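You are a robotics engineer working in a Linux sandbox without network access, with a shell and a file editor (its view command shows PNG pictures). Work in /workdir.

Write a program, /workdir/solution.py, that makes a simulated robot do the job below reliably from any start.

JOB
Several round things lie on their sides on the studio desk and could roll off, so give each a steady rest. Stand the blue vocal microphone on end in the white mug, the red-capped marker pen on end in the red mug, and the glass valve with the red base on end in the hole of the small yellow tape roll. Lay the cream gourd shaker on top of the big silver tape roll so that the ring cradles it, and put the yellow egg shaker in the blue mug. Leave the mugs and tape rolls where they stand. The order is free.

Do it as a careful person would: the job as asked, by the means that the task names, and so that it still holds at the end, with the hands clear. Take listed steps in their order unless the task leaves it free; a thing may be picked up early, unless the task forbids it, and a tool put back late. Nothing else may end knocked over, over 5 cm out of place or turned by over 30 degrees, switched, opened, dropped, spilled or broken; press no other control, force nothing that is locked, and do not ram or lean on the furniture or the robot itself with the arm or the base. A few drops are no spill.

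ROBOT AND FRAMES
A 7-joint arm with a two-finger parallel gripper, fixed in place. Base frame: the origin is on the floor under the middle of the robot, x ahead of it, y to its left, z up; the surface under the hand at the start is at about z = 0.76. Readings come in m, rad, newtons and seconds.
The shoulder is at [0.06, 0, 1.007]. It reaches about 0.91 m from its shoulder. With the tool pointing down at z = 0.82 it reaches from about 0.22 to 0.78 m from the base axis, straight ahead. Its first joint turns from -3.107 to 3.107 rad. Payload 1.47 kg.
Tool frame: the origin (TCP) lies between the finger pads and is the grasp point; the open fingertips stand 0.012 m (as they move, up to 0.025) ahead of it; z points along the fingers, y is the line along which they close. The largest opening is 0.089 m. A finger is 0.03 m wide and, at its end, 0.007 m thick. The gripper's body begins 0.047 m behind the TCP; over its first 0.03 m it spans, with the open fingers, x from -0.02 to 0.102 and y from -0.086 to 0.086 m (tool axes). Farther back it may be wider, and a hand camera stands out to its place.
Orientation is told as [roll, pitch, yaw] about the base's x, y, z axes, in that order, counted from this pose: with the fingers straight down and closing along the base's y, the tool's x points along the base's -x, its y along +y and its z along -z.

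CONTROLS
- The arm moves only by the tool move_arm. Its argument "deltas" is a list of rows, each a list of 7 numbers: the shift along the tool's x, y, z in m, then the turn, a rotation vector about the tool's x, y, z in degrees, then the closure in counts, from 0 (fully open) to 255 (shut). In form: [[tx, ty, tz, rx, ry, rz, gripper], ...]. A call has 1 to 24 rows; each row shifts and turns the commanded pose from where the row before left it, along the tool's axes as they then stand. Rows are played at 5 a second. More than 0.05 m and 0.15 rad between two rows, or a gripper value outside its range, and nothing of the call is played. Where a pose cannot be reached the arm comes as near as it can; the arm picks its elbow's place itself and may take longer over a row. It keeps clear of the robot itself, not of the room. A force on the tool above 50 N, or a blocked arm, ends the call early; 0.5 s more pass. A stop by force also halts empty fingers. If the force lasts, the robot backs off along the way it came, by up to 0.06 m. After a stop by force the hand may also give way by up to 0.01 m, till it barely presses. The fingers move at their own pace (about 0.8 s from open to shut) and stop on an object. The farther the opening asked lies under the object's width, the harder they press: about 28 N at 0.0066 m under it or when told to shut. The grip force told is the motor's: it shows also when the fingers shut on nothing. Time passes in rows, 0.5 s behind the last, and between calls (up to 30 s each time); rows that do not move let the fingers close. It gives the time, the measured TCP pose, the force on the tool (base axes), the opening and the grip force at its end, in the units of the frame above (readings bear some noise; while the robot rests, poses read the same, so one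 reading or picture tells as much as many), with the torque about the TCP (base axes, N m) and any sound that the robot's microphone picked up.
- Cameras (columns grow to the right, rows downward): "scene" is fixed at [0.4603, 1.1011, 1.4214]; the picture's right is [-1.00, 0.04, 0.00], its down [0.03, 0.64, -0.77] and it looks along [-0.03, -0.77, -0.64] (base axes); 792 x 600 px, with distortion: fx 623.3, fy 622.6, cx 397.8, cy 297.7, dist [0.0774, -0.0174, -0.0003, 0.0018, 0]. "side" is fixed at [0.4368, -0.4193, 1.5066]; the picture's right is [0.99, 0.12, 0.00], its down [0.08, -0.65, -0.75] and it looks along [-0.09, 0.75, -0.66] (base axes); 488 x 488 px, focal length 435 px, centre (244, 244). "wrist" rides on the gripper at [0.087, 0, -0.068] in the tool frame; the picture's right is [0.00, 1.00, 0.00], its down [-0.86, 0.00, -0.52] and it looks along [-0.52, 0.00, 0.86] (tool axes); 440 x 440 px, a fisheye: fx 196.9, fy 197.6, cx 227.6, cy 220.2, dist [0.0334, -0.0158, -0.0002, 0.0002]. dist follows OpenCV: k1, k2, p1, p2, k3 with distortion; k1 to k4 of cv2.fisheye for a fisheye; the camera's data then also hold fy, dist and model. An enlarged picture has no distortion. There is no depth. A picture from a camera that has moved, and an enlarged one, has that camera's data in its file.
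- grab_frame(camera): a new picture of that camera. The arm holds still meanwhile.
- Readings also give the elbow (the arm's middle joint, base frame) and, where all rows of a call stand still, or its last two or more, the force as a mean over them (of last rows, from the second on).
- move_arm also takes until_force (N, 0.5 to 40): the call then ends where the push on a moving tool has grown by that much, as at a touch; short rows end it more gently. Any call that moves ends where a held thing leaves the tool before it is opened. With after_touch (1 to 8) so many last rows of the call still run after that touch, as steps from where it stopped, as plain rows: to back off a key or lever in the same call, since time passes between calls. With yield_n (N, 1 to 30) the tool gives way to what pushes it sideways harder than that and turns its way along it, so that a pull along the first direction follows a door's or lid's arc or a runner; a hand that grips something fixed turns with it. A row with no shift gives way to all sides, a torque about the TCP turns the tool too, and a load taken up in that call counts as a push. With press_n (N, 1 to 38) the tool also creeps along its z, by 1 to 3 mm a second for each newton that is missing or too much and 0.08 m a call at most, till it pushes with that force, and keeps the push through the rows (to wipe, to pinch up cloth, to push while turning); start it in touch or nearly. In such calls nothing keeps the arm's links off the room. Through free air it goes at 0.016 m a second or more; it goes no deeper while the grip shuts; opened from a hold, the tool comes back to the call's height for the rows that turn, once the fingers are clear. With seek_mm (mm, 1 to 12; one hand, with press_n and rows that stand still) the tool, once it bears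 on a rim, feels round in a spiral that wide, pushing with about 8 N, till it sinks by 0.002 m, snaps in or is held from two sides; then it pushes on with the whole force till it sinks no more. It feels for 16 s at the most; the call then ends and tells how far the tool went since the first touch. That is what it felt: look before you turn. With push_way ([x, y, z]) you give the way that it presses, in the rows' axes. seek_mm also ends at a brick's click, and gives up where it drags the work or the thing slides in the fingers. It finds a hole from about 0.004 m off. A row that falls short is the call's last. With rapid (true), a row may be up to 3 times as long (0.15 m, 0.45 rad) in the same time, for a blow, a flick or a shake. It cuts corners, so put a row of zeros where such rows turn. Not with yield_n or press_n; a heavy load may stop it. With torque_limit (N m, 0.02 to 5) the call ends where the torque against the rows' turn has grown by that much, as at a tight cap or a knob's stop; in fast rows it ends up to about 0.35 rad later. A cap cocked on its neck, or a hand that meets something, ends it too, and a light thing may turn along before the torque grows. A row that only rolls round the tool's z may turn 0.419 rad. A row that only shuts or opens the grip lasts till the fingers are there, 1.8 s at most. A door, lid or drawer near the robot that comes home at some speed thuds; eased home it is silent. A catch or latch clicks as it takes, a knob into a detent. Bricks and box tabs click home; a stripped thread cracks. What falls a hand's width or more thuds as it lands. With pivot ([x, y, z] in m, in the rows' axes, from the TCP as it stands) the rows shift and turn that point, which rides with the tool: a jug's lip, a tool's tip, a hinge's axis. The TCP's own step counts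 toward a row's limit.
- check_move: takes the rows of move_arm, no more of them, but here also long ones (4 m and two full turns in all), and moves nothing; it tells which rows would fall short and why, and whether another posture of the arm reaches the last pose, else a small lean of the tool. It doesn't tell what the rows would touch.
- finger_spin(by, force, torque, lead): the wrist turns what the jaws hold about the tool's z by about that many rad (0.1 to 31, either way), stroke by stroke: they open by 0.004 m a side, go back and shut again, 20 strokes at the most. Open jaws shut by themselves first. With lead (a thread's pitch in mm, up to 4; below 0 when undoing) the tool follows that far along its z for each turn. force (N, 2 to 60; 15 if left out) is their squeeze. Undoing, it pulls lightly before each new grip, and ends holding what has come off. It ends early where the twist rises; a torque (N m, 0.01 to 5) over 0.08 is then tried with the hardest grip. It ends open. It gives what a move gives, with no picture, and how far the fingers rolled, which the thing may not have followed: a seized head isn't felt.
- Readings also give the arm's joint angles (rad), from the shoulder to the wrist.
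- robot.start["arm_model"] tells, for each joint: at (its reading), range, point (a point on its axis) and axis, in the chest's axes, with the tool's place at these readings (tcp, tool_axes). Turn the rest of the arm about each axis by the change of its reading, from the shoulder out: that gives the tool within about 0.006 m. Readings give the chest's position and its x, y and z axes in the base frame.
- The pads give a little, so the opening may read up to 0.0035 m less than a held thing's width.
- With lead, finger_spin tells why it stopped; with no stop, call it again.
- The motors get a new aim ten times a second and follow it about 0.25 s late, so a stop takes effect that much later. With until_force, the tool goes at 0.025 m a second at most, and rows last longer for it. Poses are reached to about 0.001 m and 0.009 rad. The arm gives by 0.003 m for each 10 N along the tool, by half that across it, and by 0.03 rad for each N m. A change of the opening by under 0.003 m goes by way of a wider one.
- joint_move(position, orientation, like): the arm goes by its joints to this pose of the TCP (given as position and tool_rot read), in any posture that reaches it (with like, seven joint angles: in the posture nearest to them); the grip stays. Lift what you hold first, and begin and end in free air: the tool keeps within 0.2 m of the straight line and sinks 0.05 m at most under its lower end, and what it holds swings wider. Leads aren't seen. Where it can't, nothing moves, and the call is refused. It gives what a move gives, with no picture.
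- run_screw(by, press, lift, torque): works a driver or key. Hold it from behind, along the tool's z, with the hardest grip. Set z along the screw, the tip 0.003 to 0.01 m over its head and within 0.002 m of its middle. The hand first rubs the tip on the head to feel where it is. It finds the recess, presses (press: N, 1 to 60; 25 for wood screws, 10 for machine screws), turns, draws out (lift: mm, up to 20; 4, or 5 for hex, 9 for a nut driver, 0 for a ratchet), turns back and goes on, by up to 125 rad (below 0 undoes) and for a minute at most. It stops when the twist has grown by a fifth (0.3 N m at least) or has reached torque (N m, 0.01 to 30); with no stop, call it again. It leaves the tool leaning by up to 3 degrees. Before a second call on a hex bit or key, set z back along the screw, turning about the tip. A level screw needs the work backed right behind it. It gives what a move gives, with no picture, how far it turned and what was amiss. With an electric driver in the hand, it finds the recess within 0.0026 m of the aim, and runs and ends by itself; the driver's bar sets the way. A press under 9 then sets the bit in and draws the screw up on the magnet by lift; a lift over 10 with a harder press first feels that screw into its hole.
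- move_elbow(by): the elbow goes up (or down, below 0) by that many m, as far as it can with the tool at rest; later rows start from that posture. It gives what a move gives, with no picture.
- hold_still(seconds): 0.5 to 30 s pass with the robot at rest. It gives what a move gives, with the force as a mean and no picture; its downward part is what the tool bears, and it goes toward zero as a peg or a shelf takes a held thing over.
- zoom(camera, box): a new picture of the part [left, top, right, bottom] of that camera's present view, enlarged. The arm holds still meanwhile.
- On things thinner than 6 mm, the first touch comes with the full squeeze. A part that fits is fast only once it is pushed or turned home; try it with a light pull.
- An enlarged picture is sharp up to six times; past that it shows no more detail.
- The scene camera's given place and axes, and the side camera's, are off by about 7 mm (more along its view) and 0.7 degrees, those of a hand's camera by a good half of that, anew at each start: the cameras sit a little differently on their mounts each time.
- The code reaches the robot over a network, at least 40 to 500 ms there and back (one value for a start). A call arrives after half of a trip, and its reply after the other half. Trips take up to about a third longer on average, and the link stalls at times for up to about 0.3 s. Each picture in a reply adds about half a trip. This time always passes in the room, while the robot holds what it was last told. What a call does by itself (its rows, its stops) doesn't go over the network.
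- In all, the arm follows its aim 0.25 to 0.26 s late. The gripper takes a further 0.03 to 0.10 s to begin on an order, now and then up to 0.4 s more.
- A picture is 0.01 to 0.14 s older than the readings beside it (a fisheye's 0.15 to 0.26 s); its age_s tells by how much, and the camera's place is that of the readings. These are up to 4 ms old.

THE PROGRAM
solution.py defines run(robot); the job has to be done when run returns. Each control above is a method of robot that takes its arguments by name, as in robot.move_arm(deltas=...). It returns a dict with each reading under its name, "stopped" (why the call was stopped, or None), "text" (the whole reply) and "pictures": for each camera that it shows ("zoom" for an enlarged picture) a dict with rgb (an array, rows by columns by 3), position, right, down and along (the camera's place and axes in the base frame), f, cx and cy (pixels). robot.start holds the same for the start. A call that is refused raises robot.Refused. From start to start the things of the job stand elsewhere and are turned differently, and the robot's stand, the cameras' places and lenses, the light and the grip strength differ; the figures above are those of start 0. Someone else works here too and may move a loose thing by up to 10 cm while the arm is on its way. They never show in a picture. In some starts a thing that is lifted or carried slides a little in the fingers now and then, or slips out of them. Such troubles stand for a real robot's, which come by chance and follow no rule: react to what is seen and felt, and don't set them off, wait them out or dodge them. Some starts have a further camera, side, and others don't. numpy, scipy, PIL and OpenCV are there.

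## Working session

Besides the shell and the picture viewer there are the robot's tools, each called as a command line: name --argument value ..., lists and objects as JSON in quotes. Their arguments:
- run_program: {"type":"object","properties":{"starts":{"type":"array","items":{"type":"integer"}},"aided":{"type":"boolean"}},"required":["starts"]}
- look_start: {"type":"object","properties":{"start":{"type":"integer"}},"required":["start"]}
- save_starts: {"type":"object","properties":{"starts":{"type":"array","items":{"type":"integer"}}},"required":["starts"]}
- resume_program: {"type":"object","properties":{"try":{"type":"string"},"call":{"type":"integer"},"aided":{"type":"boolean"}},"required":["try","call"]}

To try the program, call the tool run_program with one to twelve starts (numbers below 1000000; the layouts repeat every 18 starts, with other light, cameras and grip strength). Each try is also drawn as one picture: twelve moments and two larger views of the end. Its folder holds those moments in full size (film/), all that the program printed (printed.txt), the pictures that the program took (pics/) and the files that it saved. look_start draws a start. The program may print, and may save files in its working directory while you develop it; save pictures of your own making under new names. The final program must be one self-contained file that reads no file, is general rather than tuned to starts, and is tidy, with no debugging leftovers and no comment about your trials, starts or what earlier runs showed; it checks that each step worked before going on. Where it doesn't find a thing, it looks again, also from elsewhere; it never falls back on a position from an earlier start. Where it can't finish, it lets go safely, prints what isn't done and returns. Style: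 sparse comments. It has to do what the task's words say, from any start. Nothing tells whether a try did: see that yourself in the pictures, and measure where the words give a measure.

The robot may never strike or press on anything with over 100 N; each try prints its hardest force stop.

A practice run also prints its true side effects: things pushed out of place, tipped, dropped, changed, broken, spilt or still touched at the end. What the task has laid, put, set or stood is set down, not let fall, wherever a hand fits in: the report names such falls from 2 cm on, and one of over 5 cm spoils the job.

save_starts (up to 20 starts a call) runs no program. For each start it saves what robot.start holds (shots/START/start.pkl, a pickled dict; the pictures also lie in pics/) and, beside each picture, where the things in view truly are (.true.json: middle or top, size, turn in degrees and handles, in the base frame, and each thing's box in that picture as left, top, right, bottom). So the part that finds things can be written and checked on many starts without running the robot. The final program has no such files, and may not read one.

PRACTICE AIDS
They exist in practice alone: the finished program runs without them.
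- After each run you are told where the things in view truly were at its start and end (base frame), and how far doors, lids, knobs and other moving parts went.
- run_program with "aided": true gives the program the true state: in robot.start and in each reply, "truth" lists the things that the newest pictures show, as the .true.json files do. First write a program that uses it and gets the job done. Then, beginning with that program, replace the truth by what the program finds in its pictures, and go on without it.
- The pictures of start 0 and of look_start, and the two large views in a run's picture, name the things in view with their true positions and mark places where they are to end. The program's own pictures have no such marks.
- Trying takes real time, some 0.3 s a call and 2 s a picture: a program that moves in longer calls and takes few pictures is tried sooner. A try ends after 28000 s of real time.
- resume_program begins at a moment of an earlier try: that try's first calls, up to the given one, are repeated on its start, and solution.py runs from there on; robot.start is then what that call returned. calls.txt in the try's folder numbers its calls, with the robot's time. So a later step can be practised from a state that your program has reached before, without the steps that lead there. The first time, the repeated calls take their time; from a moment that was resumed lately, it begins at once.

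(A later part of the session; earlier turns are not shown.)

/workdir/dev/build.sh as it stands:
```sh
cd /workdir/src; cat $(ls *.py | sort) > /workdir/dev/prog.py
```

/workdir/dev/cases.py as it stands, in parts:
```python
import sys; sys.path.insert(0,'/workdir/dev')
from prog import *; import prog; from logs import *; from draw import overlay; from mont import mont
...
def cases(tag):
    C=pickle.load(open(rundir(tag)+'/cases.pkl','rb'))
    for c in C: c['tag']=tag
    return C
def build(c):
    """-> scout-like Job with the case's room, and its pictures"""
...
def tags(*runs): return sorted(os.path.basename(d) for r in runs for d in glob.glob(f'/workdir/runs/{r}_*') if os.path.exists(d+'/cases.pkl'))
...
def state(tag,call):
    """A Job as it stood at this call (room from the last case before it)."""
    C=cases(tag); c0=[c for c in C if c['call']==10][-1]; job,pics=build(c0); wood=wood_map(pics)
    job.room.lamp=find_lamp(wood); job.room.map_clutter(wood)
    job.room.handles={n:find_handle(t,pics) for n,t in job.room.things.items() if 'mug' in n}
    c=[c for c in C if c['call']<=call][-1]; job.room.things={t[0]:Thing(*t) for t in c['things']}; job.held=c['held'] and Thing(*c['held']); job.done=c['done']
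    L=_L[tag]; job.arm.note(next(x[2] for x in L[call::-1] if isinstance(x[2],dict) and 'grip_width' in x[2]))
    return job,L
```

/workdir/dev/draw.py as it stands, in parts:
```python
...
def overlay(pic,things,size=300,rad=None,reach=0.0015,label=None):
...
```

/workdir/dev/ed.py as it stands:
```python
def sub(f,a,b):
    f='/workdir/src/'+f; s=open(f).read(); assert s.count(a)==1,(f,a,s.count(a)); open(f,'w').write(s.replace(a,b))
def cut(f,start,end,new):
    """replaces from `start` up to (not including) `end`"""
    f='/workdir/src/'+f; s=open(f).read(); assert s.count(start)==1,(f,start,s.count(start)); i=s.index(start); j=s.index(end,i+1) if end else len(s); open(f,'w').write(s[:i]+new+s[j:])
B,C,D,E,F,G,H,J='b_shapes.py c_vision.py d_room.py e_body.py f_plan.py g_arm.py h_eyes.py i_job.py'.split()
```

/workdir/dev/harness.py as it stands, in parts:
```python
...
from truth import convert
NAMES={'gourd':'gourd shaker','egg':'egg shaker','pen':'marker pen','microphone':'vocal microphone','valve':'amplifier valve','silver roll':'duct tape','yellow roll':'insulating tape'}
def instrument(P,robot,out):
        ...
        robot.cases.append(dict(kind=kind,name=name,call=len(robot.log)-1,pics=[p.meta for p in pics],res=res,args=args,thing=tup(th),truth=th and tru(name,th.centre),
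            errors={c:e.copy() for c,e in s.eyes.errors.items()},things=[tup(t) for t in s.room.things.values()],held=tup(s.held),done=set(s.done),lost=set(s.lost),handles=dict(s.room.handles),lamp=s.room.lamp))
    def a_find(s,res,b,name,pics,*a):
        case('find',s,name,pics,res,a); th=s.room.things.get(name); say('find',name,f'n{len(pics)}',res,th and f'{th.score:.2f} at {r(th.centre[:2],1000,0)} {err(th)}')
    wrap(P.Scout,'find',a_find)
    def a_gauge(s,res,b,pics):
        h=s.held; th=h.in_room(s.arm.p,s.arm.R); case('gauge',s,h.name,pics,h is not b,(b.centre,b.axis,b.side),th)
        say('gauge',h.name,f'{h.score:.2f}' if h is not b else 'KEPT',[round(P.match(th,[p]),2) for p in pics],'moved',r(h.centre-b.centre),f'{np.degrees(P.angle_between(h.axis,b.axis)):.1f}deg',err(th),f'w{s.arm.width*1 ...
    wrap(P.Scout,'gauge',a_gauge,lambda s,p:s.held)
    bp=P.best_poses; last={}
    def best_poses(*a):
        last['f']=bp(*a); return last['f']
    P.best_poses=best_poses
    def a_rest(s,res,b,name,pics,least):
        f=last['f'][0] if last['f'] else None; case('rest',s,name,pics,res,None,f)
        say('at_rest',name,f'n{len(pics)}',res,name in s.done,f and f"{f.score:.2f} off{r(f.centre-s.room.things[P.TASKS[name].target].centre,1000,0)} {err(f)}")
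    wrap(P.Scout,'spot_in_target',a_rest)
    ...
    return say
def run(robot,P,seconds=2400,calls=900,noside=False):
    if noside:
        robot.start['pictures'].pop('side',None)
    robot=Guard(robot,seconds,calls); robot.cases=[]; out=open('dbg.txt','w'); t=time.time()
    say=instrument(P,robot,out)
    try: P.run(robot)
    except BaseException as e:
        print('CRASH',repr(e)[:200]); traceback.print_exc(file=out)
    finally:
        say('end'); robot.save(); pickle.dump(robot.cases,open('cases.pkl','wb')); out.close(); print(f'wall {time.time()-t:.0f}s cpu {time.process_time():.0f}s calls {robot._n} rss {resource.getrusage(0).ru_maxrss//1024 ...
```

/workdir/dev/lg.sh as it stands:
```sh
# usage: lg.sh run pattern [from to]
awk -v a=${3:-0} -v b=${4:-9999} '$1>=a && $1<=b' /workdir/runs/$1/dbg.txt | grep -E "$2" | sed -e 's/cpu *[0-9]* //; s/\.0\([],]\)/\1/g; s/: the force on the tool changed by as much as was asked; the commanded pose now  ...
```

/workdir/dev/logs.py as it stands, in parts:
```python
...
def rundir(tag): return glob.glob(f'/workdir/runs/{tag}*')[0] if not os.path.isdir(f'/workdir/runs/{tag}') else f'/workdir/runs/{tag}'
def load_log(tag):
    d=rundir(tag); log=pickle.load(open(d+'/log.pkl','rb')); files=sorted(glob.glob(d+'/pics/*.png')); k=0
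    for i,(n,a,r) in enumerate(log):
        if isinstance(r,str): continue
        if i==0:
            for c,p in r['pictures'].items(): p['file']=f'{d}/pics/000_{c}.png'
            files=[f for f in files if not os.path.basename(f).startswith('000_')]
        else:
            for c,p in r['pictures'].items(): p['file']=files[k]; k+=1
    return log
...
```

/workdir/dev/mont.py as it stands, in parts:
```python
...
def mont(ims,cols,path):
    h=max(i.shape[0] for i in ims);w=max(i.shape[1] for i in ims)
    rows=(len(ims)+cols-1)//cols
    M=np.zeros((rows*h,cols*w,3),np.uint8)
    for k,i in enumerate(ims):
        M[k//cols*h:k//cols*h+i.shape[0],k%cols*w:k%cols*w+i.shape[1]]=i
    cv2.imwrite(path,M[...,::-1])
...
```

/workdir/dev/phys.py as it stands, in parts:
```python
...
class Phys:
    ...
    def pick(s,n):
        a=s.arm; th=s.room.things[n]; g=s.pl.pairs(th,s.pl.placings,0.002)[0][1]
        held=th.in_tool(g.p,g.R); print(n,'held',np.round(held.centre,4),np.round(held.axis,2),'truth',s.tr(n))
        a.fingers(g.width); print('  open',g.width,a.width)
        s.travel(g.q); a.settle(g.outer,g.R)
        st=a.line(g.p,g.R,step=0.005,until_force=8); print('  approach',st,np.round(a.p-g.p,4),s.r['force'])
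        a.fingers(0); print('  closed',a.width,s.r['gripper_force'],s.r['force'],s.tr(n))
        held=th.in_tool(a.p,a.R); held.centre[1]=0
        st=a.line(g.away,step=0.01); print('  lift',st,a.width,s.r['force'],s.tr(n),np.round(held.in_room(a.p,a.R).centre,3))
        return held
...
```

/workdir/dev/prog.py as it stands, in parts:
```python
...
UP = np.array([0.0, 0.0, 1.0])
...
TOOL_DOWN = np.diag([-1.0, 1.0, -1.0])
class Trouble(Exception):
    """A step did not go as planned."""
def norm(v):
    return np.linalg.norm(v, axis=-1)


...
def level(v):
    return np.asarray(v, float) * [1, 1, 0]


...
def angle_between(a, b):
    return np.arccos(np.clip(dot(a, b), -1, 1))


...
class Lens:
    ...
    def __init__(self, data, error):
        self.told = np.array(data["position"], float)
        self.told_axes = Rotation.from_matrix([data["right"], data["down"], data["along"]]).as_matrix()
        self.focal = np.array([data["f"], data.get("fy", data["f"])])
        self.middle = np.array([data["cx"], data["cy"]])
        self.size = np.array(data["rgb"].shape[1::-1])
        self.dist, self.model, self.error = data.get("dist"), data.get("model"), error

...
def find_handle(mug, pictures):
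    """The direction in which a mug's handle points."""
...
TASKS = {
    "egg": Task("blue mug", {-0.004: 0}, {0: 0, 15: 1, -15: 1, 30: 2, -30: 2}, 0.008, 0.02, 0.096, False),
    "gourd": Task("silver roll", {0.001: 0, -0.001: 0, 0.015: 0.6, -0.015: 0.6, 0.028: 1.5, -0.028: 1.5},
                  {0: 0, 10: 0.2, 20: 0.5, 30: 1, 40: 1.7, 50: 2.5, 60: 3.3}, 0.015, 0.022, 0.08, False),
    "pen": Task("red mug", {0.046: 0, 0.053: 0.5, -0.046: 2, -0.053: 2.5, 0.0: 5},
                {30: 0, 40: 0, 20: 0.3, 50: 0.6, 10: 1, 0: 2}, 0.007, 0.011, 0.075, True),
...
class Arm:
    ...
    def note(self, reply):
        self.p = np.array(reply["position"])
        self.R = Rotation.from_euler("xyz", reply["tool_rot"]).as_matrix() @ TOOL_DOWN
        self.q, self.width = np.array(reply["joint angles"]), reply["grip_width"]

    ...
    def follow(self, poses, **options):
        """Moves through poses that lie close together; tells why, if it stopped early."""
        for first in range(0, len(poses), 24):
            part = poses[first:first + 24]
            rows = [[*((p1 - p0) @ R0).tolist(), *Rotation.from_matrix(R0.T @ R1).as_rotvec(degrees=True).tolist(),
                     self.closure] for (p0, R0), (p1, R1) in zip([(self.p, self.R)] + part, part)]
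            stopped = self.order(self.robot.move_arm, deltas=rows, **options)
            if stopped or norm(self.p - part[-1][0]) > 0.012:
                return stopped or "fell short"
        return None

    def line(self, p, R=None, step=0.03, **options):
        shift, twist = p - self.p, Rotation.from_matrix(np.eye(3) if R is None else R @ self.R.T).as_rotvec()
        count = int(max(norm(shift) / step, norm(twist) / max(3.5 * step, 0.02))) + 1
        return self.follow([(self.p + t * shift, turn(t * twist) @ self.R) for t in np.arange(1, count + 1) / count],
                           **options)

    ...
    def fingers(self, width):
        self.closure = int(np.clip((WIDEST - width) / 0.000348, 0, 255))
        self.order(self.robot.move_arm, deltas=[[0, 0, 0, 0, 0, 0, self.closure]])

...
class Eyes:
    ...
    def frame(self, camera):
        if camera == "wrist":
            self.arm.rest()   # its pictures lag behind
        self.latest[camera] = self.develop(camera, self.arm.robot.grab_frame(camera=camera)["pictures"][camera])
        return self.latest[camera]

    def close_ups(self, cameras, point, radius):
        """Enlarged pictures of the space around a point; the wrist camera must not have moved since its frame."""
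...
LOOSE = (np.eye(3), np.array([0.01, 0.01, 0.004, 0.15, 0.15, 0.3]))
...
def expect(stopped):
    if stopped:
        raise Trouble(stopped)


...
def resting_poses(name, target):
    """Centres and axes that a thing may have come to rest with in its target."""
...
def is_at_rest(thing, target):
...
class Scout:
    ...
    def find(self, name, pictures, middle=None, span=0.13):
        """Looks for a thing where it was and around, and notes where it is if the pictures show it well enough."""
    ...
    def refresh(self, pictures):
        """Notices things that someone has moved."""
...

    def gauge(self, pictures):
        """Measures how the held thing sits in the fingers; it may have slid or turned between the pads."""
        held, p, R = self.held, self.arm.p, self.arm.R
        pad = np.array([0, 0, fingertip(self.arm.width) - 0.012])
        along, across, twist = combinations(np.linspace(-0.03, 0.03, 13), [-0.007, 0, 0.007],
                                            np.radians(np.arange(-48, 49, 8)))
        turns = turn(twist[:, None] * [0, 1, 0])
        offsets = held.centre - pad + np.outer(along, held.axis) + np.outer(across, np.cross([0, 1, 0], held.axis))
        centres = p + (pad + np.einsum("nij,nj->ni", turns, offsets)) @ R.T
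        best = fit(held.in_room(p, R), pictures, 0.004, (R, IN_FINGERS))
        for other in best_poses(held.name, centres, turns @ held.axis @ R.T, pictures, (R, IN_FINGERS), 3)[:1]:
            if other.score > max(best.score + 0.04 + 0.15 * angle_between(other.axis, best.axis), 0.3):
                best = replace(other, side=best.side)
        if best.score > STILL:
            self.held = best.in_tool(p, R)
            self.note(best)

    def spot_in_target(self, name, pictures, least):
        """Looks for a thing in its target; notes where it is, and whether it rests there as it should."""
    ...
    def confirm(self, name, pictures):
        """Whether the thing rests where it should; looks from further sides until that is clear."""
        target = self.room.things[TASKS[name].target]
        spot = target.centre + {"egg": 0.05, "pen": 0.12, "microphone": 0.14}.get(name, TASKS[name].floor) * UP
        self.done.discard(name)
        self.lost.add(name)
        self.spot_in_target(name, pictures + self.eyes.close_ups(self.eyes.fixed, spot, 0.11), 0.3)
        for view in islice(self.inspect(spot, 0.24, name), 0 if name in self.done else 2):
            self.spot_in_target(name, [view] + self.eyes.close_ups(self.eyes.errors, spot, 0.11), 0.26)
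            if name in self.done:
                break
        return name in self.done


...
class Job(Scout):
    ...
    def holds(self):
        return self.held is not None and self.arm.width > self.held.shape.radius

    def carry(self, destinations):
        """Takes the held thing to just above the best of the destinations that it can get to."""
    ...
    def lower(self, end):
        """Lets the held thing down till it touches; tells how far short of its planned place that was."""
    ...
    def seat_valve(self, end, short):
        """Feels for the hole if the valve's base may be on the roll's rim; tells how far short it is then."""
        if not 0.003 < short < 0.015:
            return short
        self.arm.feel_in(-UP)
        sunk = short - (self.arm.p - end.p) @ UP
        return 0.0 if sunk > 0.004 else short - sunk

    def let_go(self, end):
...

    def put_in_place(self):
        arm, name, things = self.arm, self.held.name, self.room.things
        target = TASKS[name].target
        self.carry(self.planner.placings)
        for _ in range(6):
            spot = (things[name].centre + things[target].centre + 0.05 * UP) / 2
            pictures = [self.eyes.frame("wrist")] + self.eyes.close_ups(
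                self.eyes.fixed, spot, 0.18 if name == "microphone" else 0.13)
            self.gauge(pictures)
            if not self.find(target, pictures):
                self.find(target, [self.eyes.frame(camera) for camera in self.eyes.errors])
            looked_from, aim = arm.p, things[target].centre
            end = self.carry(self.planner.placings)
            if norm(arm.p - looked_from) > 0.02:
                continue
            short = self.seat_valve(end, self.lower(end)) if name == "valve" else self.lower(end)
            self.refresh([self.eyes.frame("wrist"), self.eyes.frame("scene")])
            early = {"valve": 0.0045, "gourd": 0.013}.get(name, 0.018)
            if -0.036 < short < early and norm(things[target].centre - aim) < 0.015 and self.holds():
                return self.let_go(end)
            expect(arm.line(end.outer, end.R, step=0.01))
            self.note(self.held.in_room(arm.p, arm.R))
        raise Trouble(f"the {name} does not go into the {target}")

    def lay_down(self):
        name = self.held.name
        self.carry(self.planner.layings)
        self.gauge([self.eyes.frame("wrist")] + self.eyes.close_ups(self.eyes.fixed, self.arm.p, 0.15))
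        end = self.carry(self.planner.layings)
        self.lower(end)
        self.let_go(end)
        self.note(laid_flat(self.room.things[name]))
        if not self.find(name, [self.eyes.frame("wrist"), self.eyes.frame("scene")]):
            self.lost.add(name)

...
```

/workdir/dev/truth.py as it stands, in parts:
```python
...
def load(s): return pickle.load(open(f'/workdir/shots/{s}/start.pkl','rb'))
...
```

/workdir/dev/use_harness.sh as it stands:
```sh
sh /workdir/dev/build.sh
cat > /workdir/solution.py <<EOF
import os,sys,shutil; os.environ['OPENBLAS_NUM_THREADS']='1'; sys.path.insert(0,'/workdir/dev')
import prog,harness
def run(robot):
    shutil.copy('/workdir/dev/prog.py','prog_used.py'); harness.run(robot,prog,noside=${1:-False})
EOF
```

View /workdir/v/a.png

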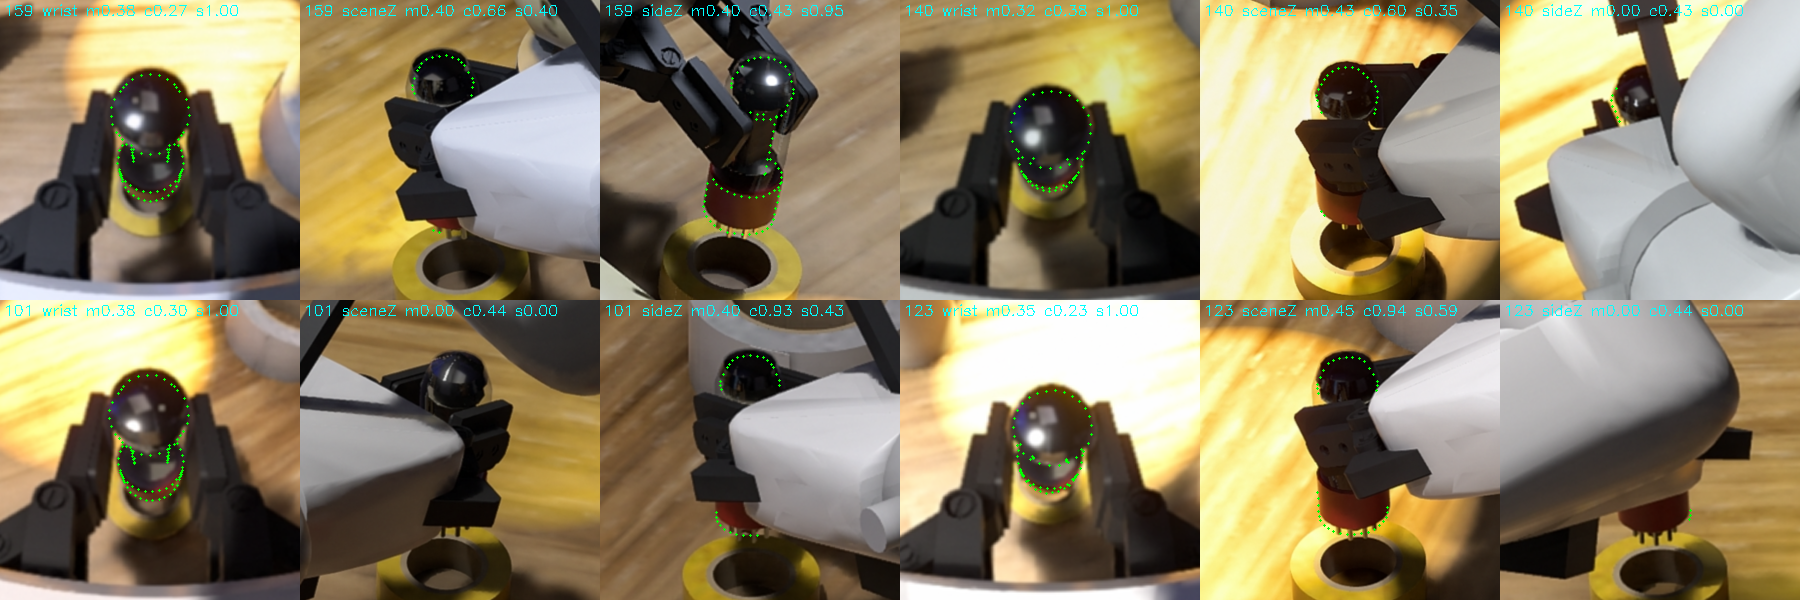

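```bash
cd /workdir; cat > dev/slides.py <<'EOF'
"""True motion of held things in the tool frame, from aided logs."""
import sys; sys.path.insert(0,'/workdir/dev')
from cases import *
N=('gourd shaker','egg shaker','marker pen','vocal microphone','amplifier valve')
for tag in tags(*sys.argv[1:]):
    L=pickle.load(open(rundir(tag)+'/log.pkl','rb')); ref=None; out=[]; prev={}
    for i,(n,a,r) in enumerate(L):
        if not isinstance(r,dict) or 'grip_width' not in r or not r.get('truth'): continue
        p=np.array(r['position']); R=Rotation.from_euler('xyz',r['tool_rot']).as_matrix()@TOOL_DOWN
        T={t['name']:np.array(t['centre']) for t in r['truth'] if t['name'] in N}
        if n=='move_arm' and a['deltas'][-1][6]<250: ref=None
        else:
            if ref is None and n=='move_arm' and r['grip_width']>0.008 and r['gripper_force']>10 and T:
                k=min(T,key=lambda k:norm(T[k]-p))
                if norm(T[k]-p)<0.08: ref=[k,(T[k]-p)@R,r['gripper_force']]
            elif ref and ref[0] in T:
                c=(T[ref[0]]-p)@R
                if norm(c-ref[1])>0.003 or r['gripper_force']<0.6*ref[2]:
                    out.append(f"{i} {ref[0].split()[-1] if 'shaker' not in ref[0] else ref[0][:5]} {n[:5]} d{np.round((c-ref[1])*1000).astype(int).tolist()} down{np.round(-UP@R,1).tolist()} F{r['gripper_force']:.0f}".replace(', ',',')); ref[1]=c
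                if r['grip_width']<0.005: ref=None
        for k,c in T.items():
            if k in prev and not(ref and ref[0]==k) and 0.02<norm(c-prev[k])<0.12 and c[2]<0.8 and prev[k][2]<0.8: out.append(f'{i} MOVED {k[:6]} {norm(c-prev[k])*1000:.0f}')
            prev[k]=c
    print(tag,'; '.join(out))
EOF
python dev/slides.py 014 015
```

```text
014_start0 105 pen joint d[-2,0,3] down[0.6,0.5,0.7] F28; 112 pen move_ d[3,0,1] down[0.8,-0.0,0.5] F28
014_start1 74 gourd move_ d[-2,0,3] down[-0.6,0.1,0.8] F23; 91 MOVED marker 83
015_start11 
015_start13 54 MOVED marker 91
015_start2 
015_start3 23 MOVED egg sh 81
015_start5 26 egg s move_ d[4,-5,26] down[0.0,-0.0,1.0] F2; 27 egg s joint d[30,-4,9] down[0.0,-0.0,1.0] F23
015_start7 53 gourd joint d[2,0,5] down[0.6,-0.3,0.7] F24
```

```bash
cd /workdir; python - <<'E'
import sys; sys.path.insert(0,'/workdir/dev')
from ed import *
sub(J,'''    def gauge(self, pictures):
        """Measures how the held thing sits in the fingers; it may have slid or turned between the pads."""''',
'''    def gauge(self, pictures, margin=0.15):
        """Measures how the held thing sits in the fingers. A slide must improve the match by `margin`."""''')
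sub(J,"            if other.score > max(best.score + 0.04 + 0.15 * angle_between(other.axis, best.axis), 0.3):","            if other.score > max(best.score + margin, 0.3):")
cut(J,"    def put_in_place(self):","    def lay_down(",'''    def take_aim(self, margin):
        """Holds the thing over its target, as a last look at both shows them."""
        arm, name, things = self.arm, self.held.name, self.room.things
        target = TASKS[name].target
        end = self.carry(self.planner.placings)
        for _ in range(3):
            spot = (things[name].centre + things[target].centre + 0.05 * UP) / 2
            pictures = [self.eyes.frame("wrist")] + self.eyes.close_ups(
                self.eyes.fixed, spot, 0.18 if name == "microphone" else 0.13)
            self.gauge(pictures, margin)
            if not self.find(target, pictures):
                self.find(target, [self.eyes.frame(camera) for camera in self.eyes.errors])
            looked_from, end = arm.p, self.carry(self.planner.placings)
            if norm(arm.p - looked_from) < 0.02:
                break
        return end

    def put_in_place(self):
        name, things = self.held.name, self.room.things
        target = TASKS[name].target
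        for margin in (0.15, 0.05, 0.05):
            end = self.take_aim(margin)
            aim, short = things[target].centre, self.lower(end)
            if name == "valve":
                short = self.seat_valve(end, short)
            self.refresh([self.eyes.frame("wrist"), self.eyes.frame("scene")])
            early = {"valve": 0.0045, "gourd": 0.013}.get(name, 0.018)
            if -0.036 < short < early and norm(things[target].centre - aim) < 0.015 and self.holds():
                return self.let_go(end)
            expect(self.arm.line(end.outer, end.R, step=0.01))
        raise Trouble(f"the {name} does not go into the {target}")

''')
s=open('/workdir/dev/harness.py').read()
s=s.replace("def a_gauge(s,res,b,pics):","def a_gauge(s,res,b,pics,*a):").replace("a_gauge,lambda s,p:s.held","a_gauge,lambda s,*a:s.held")
open('/workdir/dev/harness.py','w').write(s)
E
sh dev/build.sh
cat > dev/t_rest.py <<'EOF'
import sys,time; sys.path.insert(0,'/workdir/dev')
from cases import *
for tag in tags(*sys.argv[1:]):
    count={}; out={}
    for c in cases(tag):
        if c['kind']!='rest' or not c['truth']: continue
        n=c['name']; count[n]=count.get(n,0)+1
        if count[n]>(6 if n=='valve' else 2): continue
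        job,pics=build(c); tg=job.room.things[TASKS[n].target]; T=c['truth']
        f=best_poses(n,*resting_poses(n,tg),pics,LOOSE,4)
        if not f: out.setdefault(n,[]).append('none'); continue
        f=f[0]; txt=f"{f.score:.2f}{'R' if is_at_rest(f,tg) else '-'}e{norm(f.centre-T['centre'])*1000:.0f}"
        if n=='valve': txt+=f"({np.degrees(np.arcsin(f.axis[2])):.0f}/{T['tilt']} n{len(pics)})"
        out.setdefault(n,[]).append(txt)
    print(tag,' | '.join(k[:3]+' '+' '.join(v) for k,v in out.items()),flush=True)
EOF
export OPENBLAS_NUM_THREADS=1; time timeout 560 python dev/t_rest.py 014 015
```

```text
014_start0 egg 0.77Re2 0.25Re13 | gou 0.52Re3 0.59Re2 | pen 0.70Re2 0.60Re3 | mic 0.53Re7 0.54Re6 | val 0.67Re1(90/90 n2) 0.57Re1(89/90 n3) 0.00-e16(62/90 n2) 0.71Re3(88/90 n1)
014_start1 egg 0.67Re2 0.58Re3 | gou 0.57Re4 0.74Re3 | mic 0.42Re6 0.38Re4 | val 0.30-e7(69/90 n2) 0.60Re1(89/90 n1) 0.39Re1(89/90 n3) 0.44Re1(89/90 n2) 0.70Re3(87/90 n1) 0.37Re1(89/90 n3) | pen 0.40Re4 0.64Re2
015_start11 egg 0.70Re1 0.41Re1 | pen 0.67Re4 0.59Re2 | mic 0.51Re4 0.49Re5 | val 0.60Re1(90/90 n2) 0.51Re1(89/90 n3) 0.53Re1(87/90 n2) 0.51Re1(89/90 n3) 0.55Re1(87/90 n2) | gou 0.66Re1 0.74Re2
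015_start13 egg 0.24Re3 0.55Re2 | mic 0.45Re8 0.56Re5 | val 0.42Re18(85/56 n2) 0.60-e3(61/56 n1) 0.68-e1(55/56 n3) 0.58-e10(76/56 n1) 0.69-e1(55/56 n3) | pen 0.35Re2 0.55Re4
015_start2 gou 0.43Re3 0.51Re7 | pen 0.31Re1 0.51Re4 | val 0.51Re1(89/90 n2) 0.51Re3(88/90 n3) 0.53Re4(87/90 n3) 0.54Re4(87/90 n3) 0.54Re4(87/90 n3)
015_start3 gou 0.42Re3 0.46Re4 | pen 0.41Re6 0.64Re2 | mic 0.46Re5 0.46Re4 | val 0.47Re1(89/90 n2) 0.54Re2(87/90 n1) 0.57Re1(89/90 n3) 0.58Re2(88/90 n1) 0.51Re1(89/90 n3) | egg 0.53Re5 0.03Re16
015_start5 pen 0.68Re5 0.69Re3 | val 0.31-e32(54/120 n2) 0.73-e2(58/120 n1) 0.67-e1(58/120 n3) 0.72-e2(57/120 n1) 0.67-e1(58/120 n3) | egg 0.48Re7 0.68Re1 | mic 0.52Re2 0.58Re4
015_start7 egg 0.76Re2 0.08Re16 | gou 0.40Re3 0.68Re1 | pen 0.65Re3 0.69Re2 | mic 0.49Re7 0.57Re5
real	1m41.658s
user	1m35.851s
sys	0m2.793s
```

```bash
cd /workdir; python - <<'E'
import sys; sys.path.insert(0,'/workdir/dev')
from ed import *
sub(J,'''        self.spot_in_target(name, pictures + self.eyes.close_ups(self.eyes.fixed, spot, 0.11), 0.3)
''','''        pictures = pictures + self.eyes.close_ups(self.eyes.fixed, spot, 0.11)
        self.spot_in_target(name, pictures, 0.5 if name == "valve" else 0.3)   # a leaning valve looks much the same
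''')
s=open('/workdir/dev/harness.py').read()
s=s.replace("seconds=2400,calls=900","seconds=3000,calls=600")
open('/workdir/dev/harness.py','w').write(s)
E
sh dev/use_harness.sh; python -m pyflakes dev/prog.py 2>&1 | head
```

```text
python3.13: No module named pyflakes
```

run_program --starts '[2,5,7,13]' --aided true

```text
start 2: the program ran to its end; ended at 353 s after 203 calls; force stops 0; side effects: none; picture: runs/016_start2/film.png
truly, at the start (base frame, m): gourd shaker middle [0.385, -0.373, 0.795], turned -82.0 degrees; duct tape middle [0.416, -0.181, 0.784], turned -96.0 degrees; egg shaker middle [0.523, 0.133, 0.781], turned -67.0 degrees; mug middle [0.873, 0.17, 0.807], turned 0.0 degrees; marker pen middle [0.741, 0.177, 0.769], turned 135.0 degrees; mug middle [0.432, 0.011, 0.807], turned -156.0 degrees; vocal microphone middle [0.811, 0.023, 0.784], turned -105.0 degrees; mug middle [0.773, -0.241, 0.807], turned 157.0 degrees; amplifier valve middle [0.407, 0.162, 0.775], turned 163.0 degrees; insulating tape middle [0.652, -0.089, 0.769], turned -167.0 degrees
truly, at the end (base frame, m): gourd shaker middle [0.415, -0.18, 0.842], turned -72.0 degrees; duct tape middle [0.416, -0.181, 0.784], turned -96.0 degrees; egg shaker middle [0.856, 0.17, 0.788], turned -76.0 degrees; mug middle [0.873, 0.17, 0.807], turned 0.0 degrees; marker pen middle [0.448, 0.02, 0.834], turned 146.0 degrees; mug middle [0.432, 0.011, 0.807], turned -156.0 degrees; vocal microphone middle [0.787, -0.245, 0.872], turned 31.0 degrees; mug middle [0.773, -0.241, 0.807], turned 157.0 degrees; amplifier valve middle [0.651, -0.09, 0.807], turned 6.0 degrees; insulating tape middle [0.652, -0.089, 0.769], turned -167.0 degrees
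truly, parts that move: desk writing board slides from 0 (shut) to 320 (open) mm: 0 at the start, 0 to 0 on the way, 0 at the end; keyboard c six key turns from 0 (shut) to 2 (open) degrees: -0 at the start, -0 to -0 on the way, -0 at the end; keyboard b five key turns from 0 (shut) to 2 (open) degrees: -0 at the start, -0 to -0 on the way, -0 at the end; keyboard a five key turns from 0 (shut) to 2 (open) degrees: -0 at the start, -0 to -0 on the way, -0 at the end; keyboard a sharp five key turns from 0 (shut) to 2 (open) degrees: -0 at the start, -0 to -0 on the way, -0 at the end; transport remote save button slides from 0 (shut) to 4 (open) mm: -0 at the start, -0 to -0 on the way, -0 at the end; transport remote record button slides from 0 (shut) to 4 (open) mm: -0 at the start, -0 to -0 on the way, -0 at the end; transport remote play button slides from 0 (shut) to 4 (open) mm: -0 at the start, -0 to -0 on the way, -0 at the end
Trouble: the fingers missed the pen
All five things are at rest.
wall 842s cpu 122s calls 203 rss 219MB

start 5: the program ran to its end; ended at 329 s after 179 calls; force stops 0; side effects: none; picture: runs/016_start5/film.png
truly, at the start (base frame, m): gourd shaker middle [0.648, -0.502, 0.795], turned -107.0 degrees; duct tape middle [0.463, -0.317, 0.784], turned 39.0 degrees; egg shaker middle [0.358, 0.125, 0.781], turned -111.0 degrees; mug middle [0.818, -0.022, 0.807], turned 0.0 degrees; marker pen middle [0.58, 0.043, 0.769], turned 144.0 degrees; mug middle [0.373, -0.146, 0.807], turned 24.0 degrees; vocal microphone middle [0.719, -0.159, 0.784], turned 121.0 degrees; mug middle [0.78, -0.38, 0.807], turned -90.0 degrees; amplifier valve middle [0.501, -0.105, 0.775], turned 161.0 degrees; insulating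 tape middle [0.6, -0.302, 0.769], turned 180.0 degrees
truly, at the end (base frame, m): gourd shaker middle [0.462, -0.32, 0.843], turned 169.0 degrees; duct tape middle [0.463, -0.317, 0.784], turned 39.0 degrees; egg shaker middle [0.8, -0.028, 0.788], turned -81.0 degrees; mug middle [0.818, -0.022, 0.807], turned 0.0 degrees; marker pen middle [0.354, -0.152, 0.834], turned -117.0 degrees; mug middle [0.373, -0.146, 0.807], turned 24.0 degrees; vocal microphone middle [0.775, -0.366, 0.872], turned 119.0 degrees; mug middle [0.78, -0.38, 0.807], turned -90.0 degrees; amplifier valve middle [0.601, -0.301, 0.807], turned -2.0 degrees; insulating tape middle [0.6, -0.301, 0.769], turned 180.0 degrees
truly, parts that move: transport remote save button slides from 0 (shut) to 4 (open) mm: -0 at the start, -0 to -0 on the way, -0 at the end; keyboard c six key turns from 0 (shut) to 2 (open) degrees: -0 at the start, -0 to -0 on the way, -0 at the end; transport remote record button slides from 0 (shut) to 4 (open) mm: -0 at the start, -0 to -0 on the way, -0 at the end; keyboard b five key turns from 0 (shut) to 2 (open) degrees: -0 at the start, -0 to -0 on the way, -0 at the end; transport remote play button slides from 0 (shut) to 4 (open) mm: -0 at the start, -0 to -0 on the way, -0 at the end; transport remote tempo knob turns from 0 (shut) to 270 (open) degrees: 180 at the start, 180 to 180 on the way, 180 at the end; transport remote stop button slides from 0 (shut) to 4 (open) mm: -0 at the start, -0 to -0 on the way, -0 at the end; keyboard a five key turns from 0 (shut) to 2 (open) degrees: -0 at the start, -0 to -0 on the way, -0 at the end
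All five things are at rest.
wall 786s cpu 125s calls 179 rss 216MB

start 7: the program ran to its end; ended at 428 s after 232 calls; force stops 0; side effects: none; picture: runs/016_start7/film.png
truly, at the start (base frame, m): gourd shaker middle [0.88, 0.125, 0.795], turned -47.0 degrees; duct tape middle [0.451, 0.18, 0.784], turned 142.0 degrees; egg shaker middle [0.321, 0.443, 0.781], turned -153.0 degrees; mug middle [0.554, 0.61, 0.807], turned -53.0 degrees; marker pen middle [0.438, 0.451, 0.769], turned 51.0 degrees; mug middle [0.317, 0.246, 0.807], turned -135.0 degrees; vocal microphone middle [0.605, 0.478, 0.784], turned -45.0 degrees; mug middle [0.766, 0.359, 0.807], turned -45.0 degrees; amplifier valve middle [0.42, 0.326, 0.775], turned -70.0 degrees; insulating tape middle [0.56, 0.291, 0.769], turned -149.0 degrees
truly, at the end (base frame, m): gourd shaker middle [0.451, 0.176, 0.842], turned -84.0 degrees; duct tape middle [0.451, 0.18, 0.784], turned 142.0 degrees; egg shaker middle [0.536, 0.625, 0.788], turned 142.0 degrees; mug middle [0.551, 0.606, 0.807], turned -55.0 degrees; marker pen middle [0.33, 0.258, 0.834], turned -55.0 degrees; mug middle [0.317, 0.246, 0.807], turned -135.0 degrees; vocal microphone middle [0.749, 0.372, 0.872], turned 74.0 degrees; mug middle [0.766, 0.359, 0.807], turned -45.0 degrees; amplifier valve middle [0.56, 0.293, 0.807], turned 64.0 degrees; insulating tape middle [0.56, 0.291, 0.769], turned -149.0 degrees
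truly, parts that move: desk writing board slides from 0 (shut) to 320 (open) mm: 0 at the start, 0 to 0 on the way, 0 at the end; transport remote save button slides from 0 (shut) to 4 (open) mm: -0 at the start, -0 to -0 on the way, -0 at the end; right gooseneck lamp switch turns from 0 (shut) to 38 (open) degrees: 38 at the start, 38 to 38 on the way, 38 at the end; transport remote record button slides from 0 (shut) to 4 (open) mm: -0 at the start, -0 to -0 on the way, -0 at the end; transport remote tempo knob turns from 0 (shut) to 270 (open) degrees: 180 at the start, 180 to 180 on the way, 180 at the end; transport remote play button slides from 0 (shut) to 4 (open) mm: -0 at the start, -0 to -0 on the way, -0 at the end; keyboard c six key turns from 0 (shut) to 2 (open) degrees: -0 at the start, -0 to -0 on the way, -0 at the end; keyboard b five key turns from 0 (shut) to 2 (open) degrees: -0 at the start, -0 to -0 on the way, -0 at the end
Trouble: no good way to take the valve
Trouble: no good way to take the valve
REFUSED joint_move it found no way there; nothing moved
All five things are at rest.
wall 978s cpu 140s calls 232 rss 220MB

start 13: the program ran to its end; ended at 329 s after 209 calls; force stops 0; side effects: none; picture: runs/016_start13/film.png
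truly, at the start (base frame, m): gourd shaker middle [0.822, 0.022, 0.795], turned -150.0 degrees; duct tape middle [0.418, 0.105, 0.784], turned 156.0 degrees; egg shaker middle [0.349, 0.575, 0.781], turned 112.0 degrees; mug middle [0.478, 0.636, 0.807], turned -121.0 degrees; marker pen middle [0.391, 0.486, 0.769], turned -135.0 degrees; mug middle [0.231, 0.286, 0.807], turned -165.0 degrees; vocal microphone middle [0.547, 0.553, 0.784], turned 139.0 degrees; mug middle [0.717, 0.338, 0.807], turned -104.0 degrees; amplifier valve middle [0.417, 0.413, 0.775], turned 138.0 degrees; insulating tape middle [0.494, 0.288, 0.769], turned 119.0 degrees
truly, at the end (base frame, m): gourd shaker middle [0.419, 0.101, 0.842], turned -71.0 degrees; duct tape middle [0.418, 0.105, 0.784], turned 156.0 degrees; egg shaker middle [0.491, 0.653, 0.788], turned 112.0 degrees; mug middle [0.477, 0.636, 0.807], turned -120.0 degrees; marker pen middle [0.248, 0.29, 0.834], turned 160.0 degrees; mug middle [0.231, 0.286, 0.807], turned -165.0 degrees; vocal microphone middle [0.718, 0.354, 0.872], turned 57.0 degrees; mug middle [0.717, 0.338, 0.807], turned -104.0 degrees; amplifier valve middle [0.495, 0.288, 0.807], turned 18.0 degrees; insulating tape middle [0.494, 0.288, 0.769], turned 119.0 degrees
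truly, parts that move: right gooseneck lamp switch turns from 0 (shut) to 38 (open) degrees: 38 at the start, 38 to 38 on the way, 38 at the end; desk writing board slides from 0 (shut) to 320 (open) mm: 0 at the start, 0 to 0 on the way, 0 at the end; keyboard c six key turns from 0 (shut) to 2 (open) degrees: -0 at the start, -0 to -0 on the way, -0 at the end; keyboard b five key turns from 0 (shut) to 2 (open) degrees: -0 at the start, -0 to -0 on the way, -0 at the end; transport remote save button slides from 0 (shut) to 4 (open) mm: -0 at the start, -0 to -0 on the way, -0 at the end; transport remote record button slides from 0 (shut) to 4 (open) mm: -0 at the start, -0 to -0 on the way, -0 at the end; transport remote tempo knob turns from 0 (shut) to 270 (open) degrees: 180 at the start, 180 to 180 on the way, 180 at the end; transport remote play button slides from 0 (shut) to 4 (open) mm: -0 at the start, -0 to -0 on the way, -0 at the end
All five things are at rest.
wall 801s cpu 111s calls 209 rss 219MB
```

```bash
cd /workdir; python dev/slides.py 016; for r in 2 5 7 13; do echo == $r; sh dev/lg.sh 016_start$r 'TROUBLE|BUG|False|lower|feel|no route|examine|sought|LAY|gauge valve|at_rest valve|stopped: [^s]' | cut -c1-140; grep handles runs/016_start$r/dbg.txt; done
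```

```text
016_start13 
016_start2 84 MOVED marker 101
016_start5 54 gourd joint d[1,0,5] down[0.2,-0.2,1.0] F28
016_start7 
== 2
 36   93.2s lower short -8.9 [-1.1,0,0] stopped in row 24
 66  149.8s lower short 5.1 [-0.3,-0.6,-0.8] stopped in row 8
 87  185.9s pick_up TROUBLE the fingers missed the pen
 93  191.9s sought ('pen',) True
112  234.2s lower short -1.0 [0.5,0.5,0.2] stopped in row 14
144  285.3s lower short 0.2 [-0.1,0.3,-1.3] stopped in row 14
172  318.4s gauge valve 0.71 [0.43,0.85,0.23] moved [-2.1,-0.1,1.3] 0.3deg err[0,0,-1] yaw 173/-85 elev 90/tilt90 z[0.799,0.894] w30.6
175  326.5s lower short -1.4 [-0.1,0.2,0.3] stopped in row 14
185  334.1s at_rest valve n3 True True 0.61 off[-1,-0,47] err[0,1,0] yaw -161/-84 elev 89/tilt90 z[0.76,0.855]
192  340.0s at_rest egg n5 False False 0.21 off[1,8,29] err[3,9,1] yaw -120/-166 elev 0/tilt24 z[0.758,0.819]
200  347.0s at_rest valve n5 True True 0.62 off[-1,-0,48] err[0,1,1] yaw 57/-84 elev 90/tilt90 z[0.76,0.855]
    red mug 0.58; silver roll 0.71; yellow roll 0.65; white mug 0.48; blue mug 0.52; microphone 0.70; gourd 0.77; egg 0.89; pen 0.76; valve 0.59 handles [(-155, -156.0), (155, 157.0), (0, 0.0)]
== 5
 10   12.8s find yellow roll n3 False None
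 34   94.6s lower short -4.6 [-0.2,-0.8,0.7] stopped in row 17
 63  147.1s lower short 6.3 [-0.9,-0.5,-0.8] stopped in row 9
 95  200.4s lower short -1.3 [0.9,0,0.5] stopped in row 15
125  249.6s lower short 3.4 [-0.3,0.5,-0.7] stopped in row 12
128  250.7s find red mug n2 False 0.63 at [356,-153] err[0,0,0]
136  264.7s no route
155  300.3s gauge valve 0.59 [0.38,0.64,0.57] moved [-0.7,0.2,2.2] 1.2deg err[0,-1,-1] yaw 90/-91 elev 89/tilt91 z[0.798,0.894] w30.6
158  307.9s lower short 7.3 [0.5,0.2,0.5] stopped in row 8
159  311.9s feel_in nce the first touch: [-0.0002,0.0003,-0.008] chest position: [0.0001,0,1.007] chest axes: [[1,0,0],[0,1,0],[0,0,1]] stop
169  319.0s at_rest valve n3 True True 0.52 off[-1,0,48] err[-1,-1,1] yaw 57/-92 elev 89/tilt90 z[0.76,0.855]
176  324.8s at_rest valve n5 True True 0.54 off[-1,0,47] err[-1,-1,0] yaw 40/-92 elev 87/tilt90 z[0.76,0.855]
    red mug 0.58; silver roll 0.59; white mug 0.74; blue mug 0.43; yellow roll 0.50; microphone 0.80; gourd 0.66; egg 0.96; pen 0.81; valve 0.68 handles [(25, 24.0), (-85, -90.0), (0, 0.0)]
== 7
 10   14.1s find blue mug n3 False None
 35   94.8s lower short -2.0 [0.8,0.2,-0.4] stopped in row 16
 65  152.7s lower short 4.5 [0.7,-0.9,0.4] stopped in row 10
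 96  204.7s lower short 0.5 [0.2,-0.4,0.6] stopped in row 14
126  255.8s lower short 0.3 [-0.2,0.3,-0.2] stopped in row 16
136  264.0s approach TROUBLE no good way to take the valve
137  275.3s approach TROUBLE no good way to take the valve
146  289.2s at_rest egg n5 False False 0.26 off[-2,-6,28] err[3,-8,0] yaw 0/52 elev 3/tilt0 z[0.767,0.81]
157  316.8s choose valve LAY cost0.5 tilt0 pitch0 s18 w55 [0.7,0.1,-0,2.2,-0,0.8,0.4]
171  331.7s gauge valve 0.77 [0.84,0.49,0.71] moved [-0.3,0.9,0.2] 1.6deg err[1,0,0] yaw -128/-128 elev 1/tilt1 z[0.809,0.841] w31.0
174  341.7s lower short 1.0 [0,-0.8,0.7] stopped in row 12
201  390.8s gauge valve 0.74 [0.65,0.78,0.69] moved [0.5,-0.2,1.6] 0.1deg err[0,-1,-1] yaw -45/-26 elev 90/tilt89 z[0.799,0.894] w30.6
204  399.9s lower short -1.4 [0.5,0.6,1.1] stopped in row 16
214  408.0s at_rest valve n3 True True 0.59 off[0,1,47] err[0,-1,0] yaw -129/-26 elev 90/tilt90 z[0.76,0.855]
221  413.6s at_rest egg n5 False False 0.27 off[-2,-6,28] err[4,-8,0] yaw 0/52 elev 3/tilt0 z[0.767,0.81]
229  420.9s at_rest valve n5 True True 0.54 off[-6,-3,49] err[-5,-5,2] yaw -153/-26 elev 79/tilt90 z[0.76,0.855]
    red mug 0.63; silver roll 0.71; yellow roll 0.82; white mug 0.75; blue mug 0.65; microphone 0.80; gourd 0.69; egg 0.90; pen 0.79; valve 0.68 handles [(-140, -135.0), (105, -45.0), (-90, -53.0)]
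== 13
 37   90.4s lower short -2.2 [0,0.5,0.3] stopped in row 16
 46   95.9s at_rest egg n3 False False 0.06 off[10,11,29] err[8,8,1] yaw -142/22 elev -0/tilt0 z[0.767,0.81]
 78  156.3s lower short 5.5 [0.3,-0.4,0.5] stopped in row 9
113  211.1s lower short -2.1 [0.2,-0.2,0.6] stopped in row 16
144  255.7s lower short 1.1 [-0.1,0.7,-0.8] stopped in row 13
171  288.8s gauge valve 0.58 [0.51,0,0.71] moved [-0.5,-0.6,1.5] 0.7deg err[0,-0,-1] yaw 111/-72 elev 89/tilt90 z[0.799,0.894] w30.8
174  295.4s lower short 6.5 [1,-0.4,0.6] stopped in row 9
175  299.2s feel_in the first touch: [0.0006,-0.001,-0.0077] chest position: [-0.0002,0.0001,1.007] chest axes: [[1,0,0],[0,1,0],[0,0,1]] st
185  307.3s at_rest valve n3 True True 0.68 off[0,-1,48] err[1,-1,1] yaw 111/-72 elev 89/tilt90 z[0.76,0.855]
192  312.9s at_rest egg n5 False False 0.12 off[4,6,28] err[3,4,-0] yaw -18/22 elev -4/tilt0 z[0.767,0.81]
200  318.4s at_rest valve n5 True False 0.55 off[-2,-8,49] err[-2,-8,2] yaw -112/-72 elev 74/tilt90 z[0.76,0.855]
206  324.8s at_rest valve n4 True True 0.70 off[-0,1,48] err[0,0,1] yaw -179/-72 elev 88/tilt90 z[0.76,0.855]
    red mug 0.63; blue mug 0.60; silver roll 0.76; yellow roll 0.83; white mug 0.75; microphone 0.76; gourd 0.57; egg 0.84; pen 0.79; valve 0.63 handles [(-165, -165.0), (-120, -121.0), (-95, -104.0)]
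```

```bash
cd /workdir; export OPENBLAS_NUM_THREADS=1; cat > dev/t_handle.py <<'EOF'
import sys; sys.path.insert(0,'/workdir/dev')
from cases import *
ims=[]; curve = np.array([[0.052, 0.078], [0.064, 0.073], [0.072, 0.058], [0.07, 0.042], [0.06, 0.028]])
for tag in tags(*sys.argv[1:]):
    C=cases(tag); c=[c for c in C if len(c['pics'])>=4 and c['kind']=='find' and c['name']=='valve'][0]; job,pics=build(c)
    T=[t for t in pickle.load(open(rundir(tag)+'/log.pkl','rb'))[0][2]['truth'] if t['name']=='mug']; out=[]
    for n,m in job.room.things.items():
        if 'mug' not in n: continue
        t=min(T,key=lambda t:norm(level(t['centre']-m.centre)))
        e=[(np.degrees(np.arctan2(h[1],h[0]))-t['yaw']+180)%360-180 for h in (find_handle(m,pics),find_handle(m,pics[:4]))]
        out.append(f'{n[:3]} {e[0]:.0f},{e[1]:.0f}')
        if max(np.abs(e))>15 and len(ims)<20:
            for p in (pics*2)[:5]:
                q=replace(m); im=overlay(p,[q],260,rad=0.11,label=f'{tag} {p.label}'); ims.append(im)
    print(tag,out)
if ims: mont(ims,5,'/workdir/v/a.png')
EOF
python dev/t_handle.py 014 015 016
```

```text
014_start0 ['red 0,0', 'blu 0,0', 'whi -172,-177']
014_start1 ['red 4,4', 'whi 0,0', 'blu 0,0']
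015_start11 ['red -3,-3', 'whi -2,-2', 'blu 0,-130']
015_start13 ['red -5,5', 'blu 51,51', 'whi 4,4']
015_start2 ['red 1,1', 'whi 110,110']
015_start3 ['red -1,-1', 'blu -1,-1', 'whi 38,43']
015_start5 ['red 1,1', 'blu 0,0', 'whi 5,5']
015_start7 ['red -5,-5', 'whi 150,150', 'blu -37,-32']
016_start13 ['red -0,5', 'blu 1,51', 'whi 9,9']
016_start2 ['red 1,1', 'whi -2,-2', 'blu 0,0']
016_start5 ['red 1,1', 'whi 5,5', 'blu 0,0']
016_start7 ['red -5,-5', 'whi 150,150', 'blu -37,-37']
```

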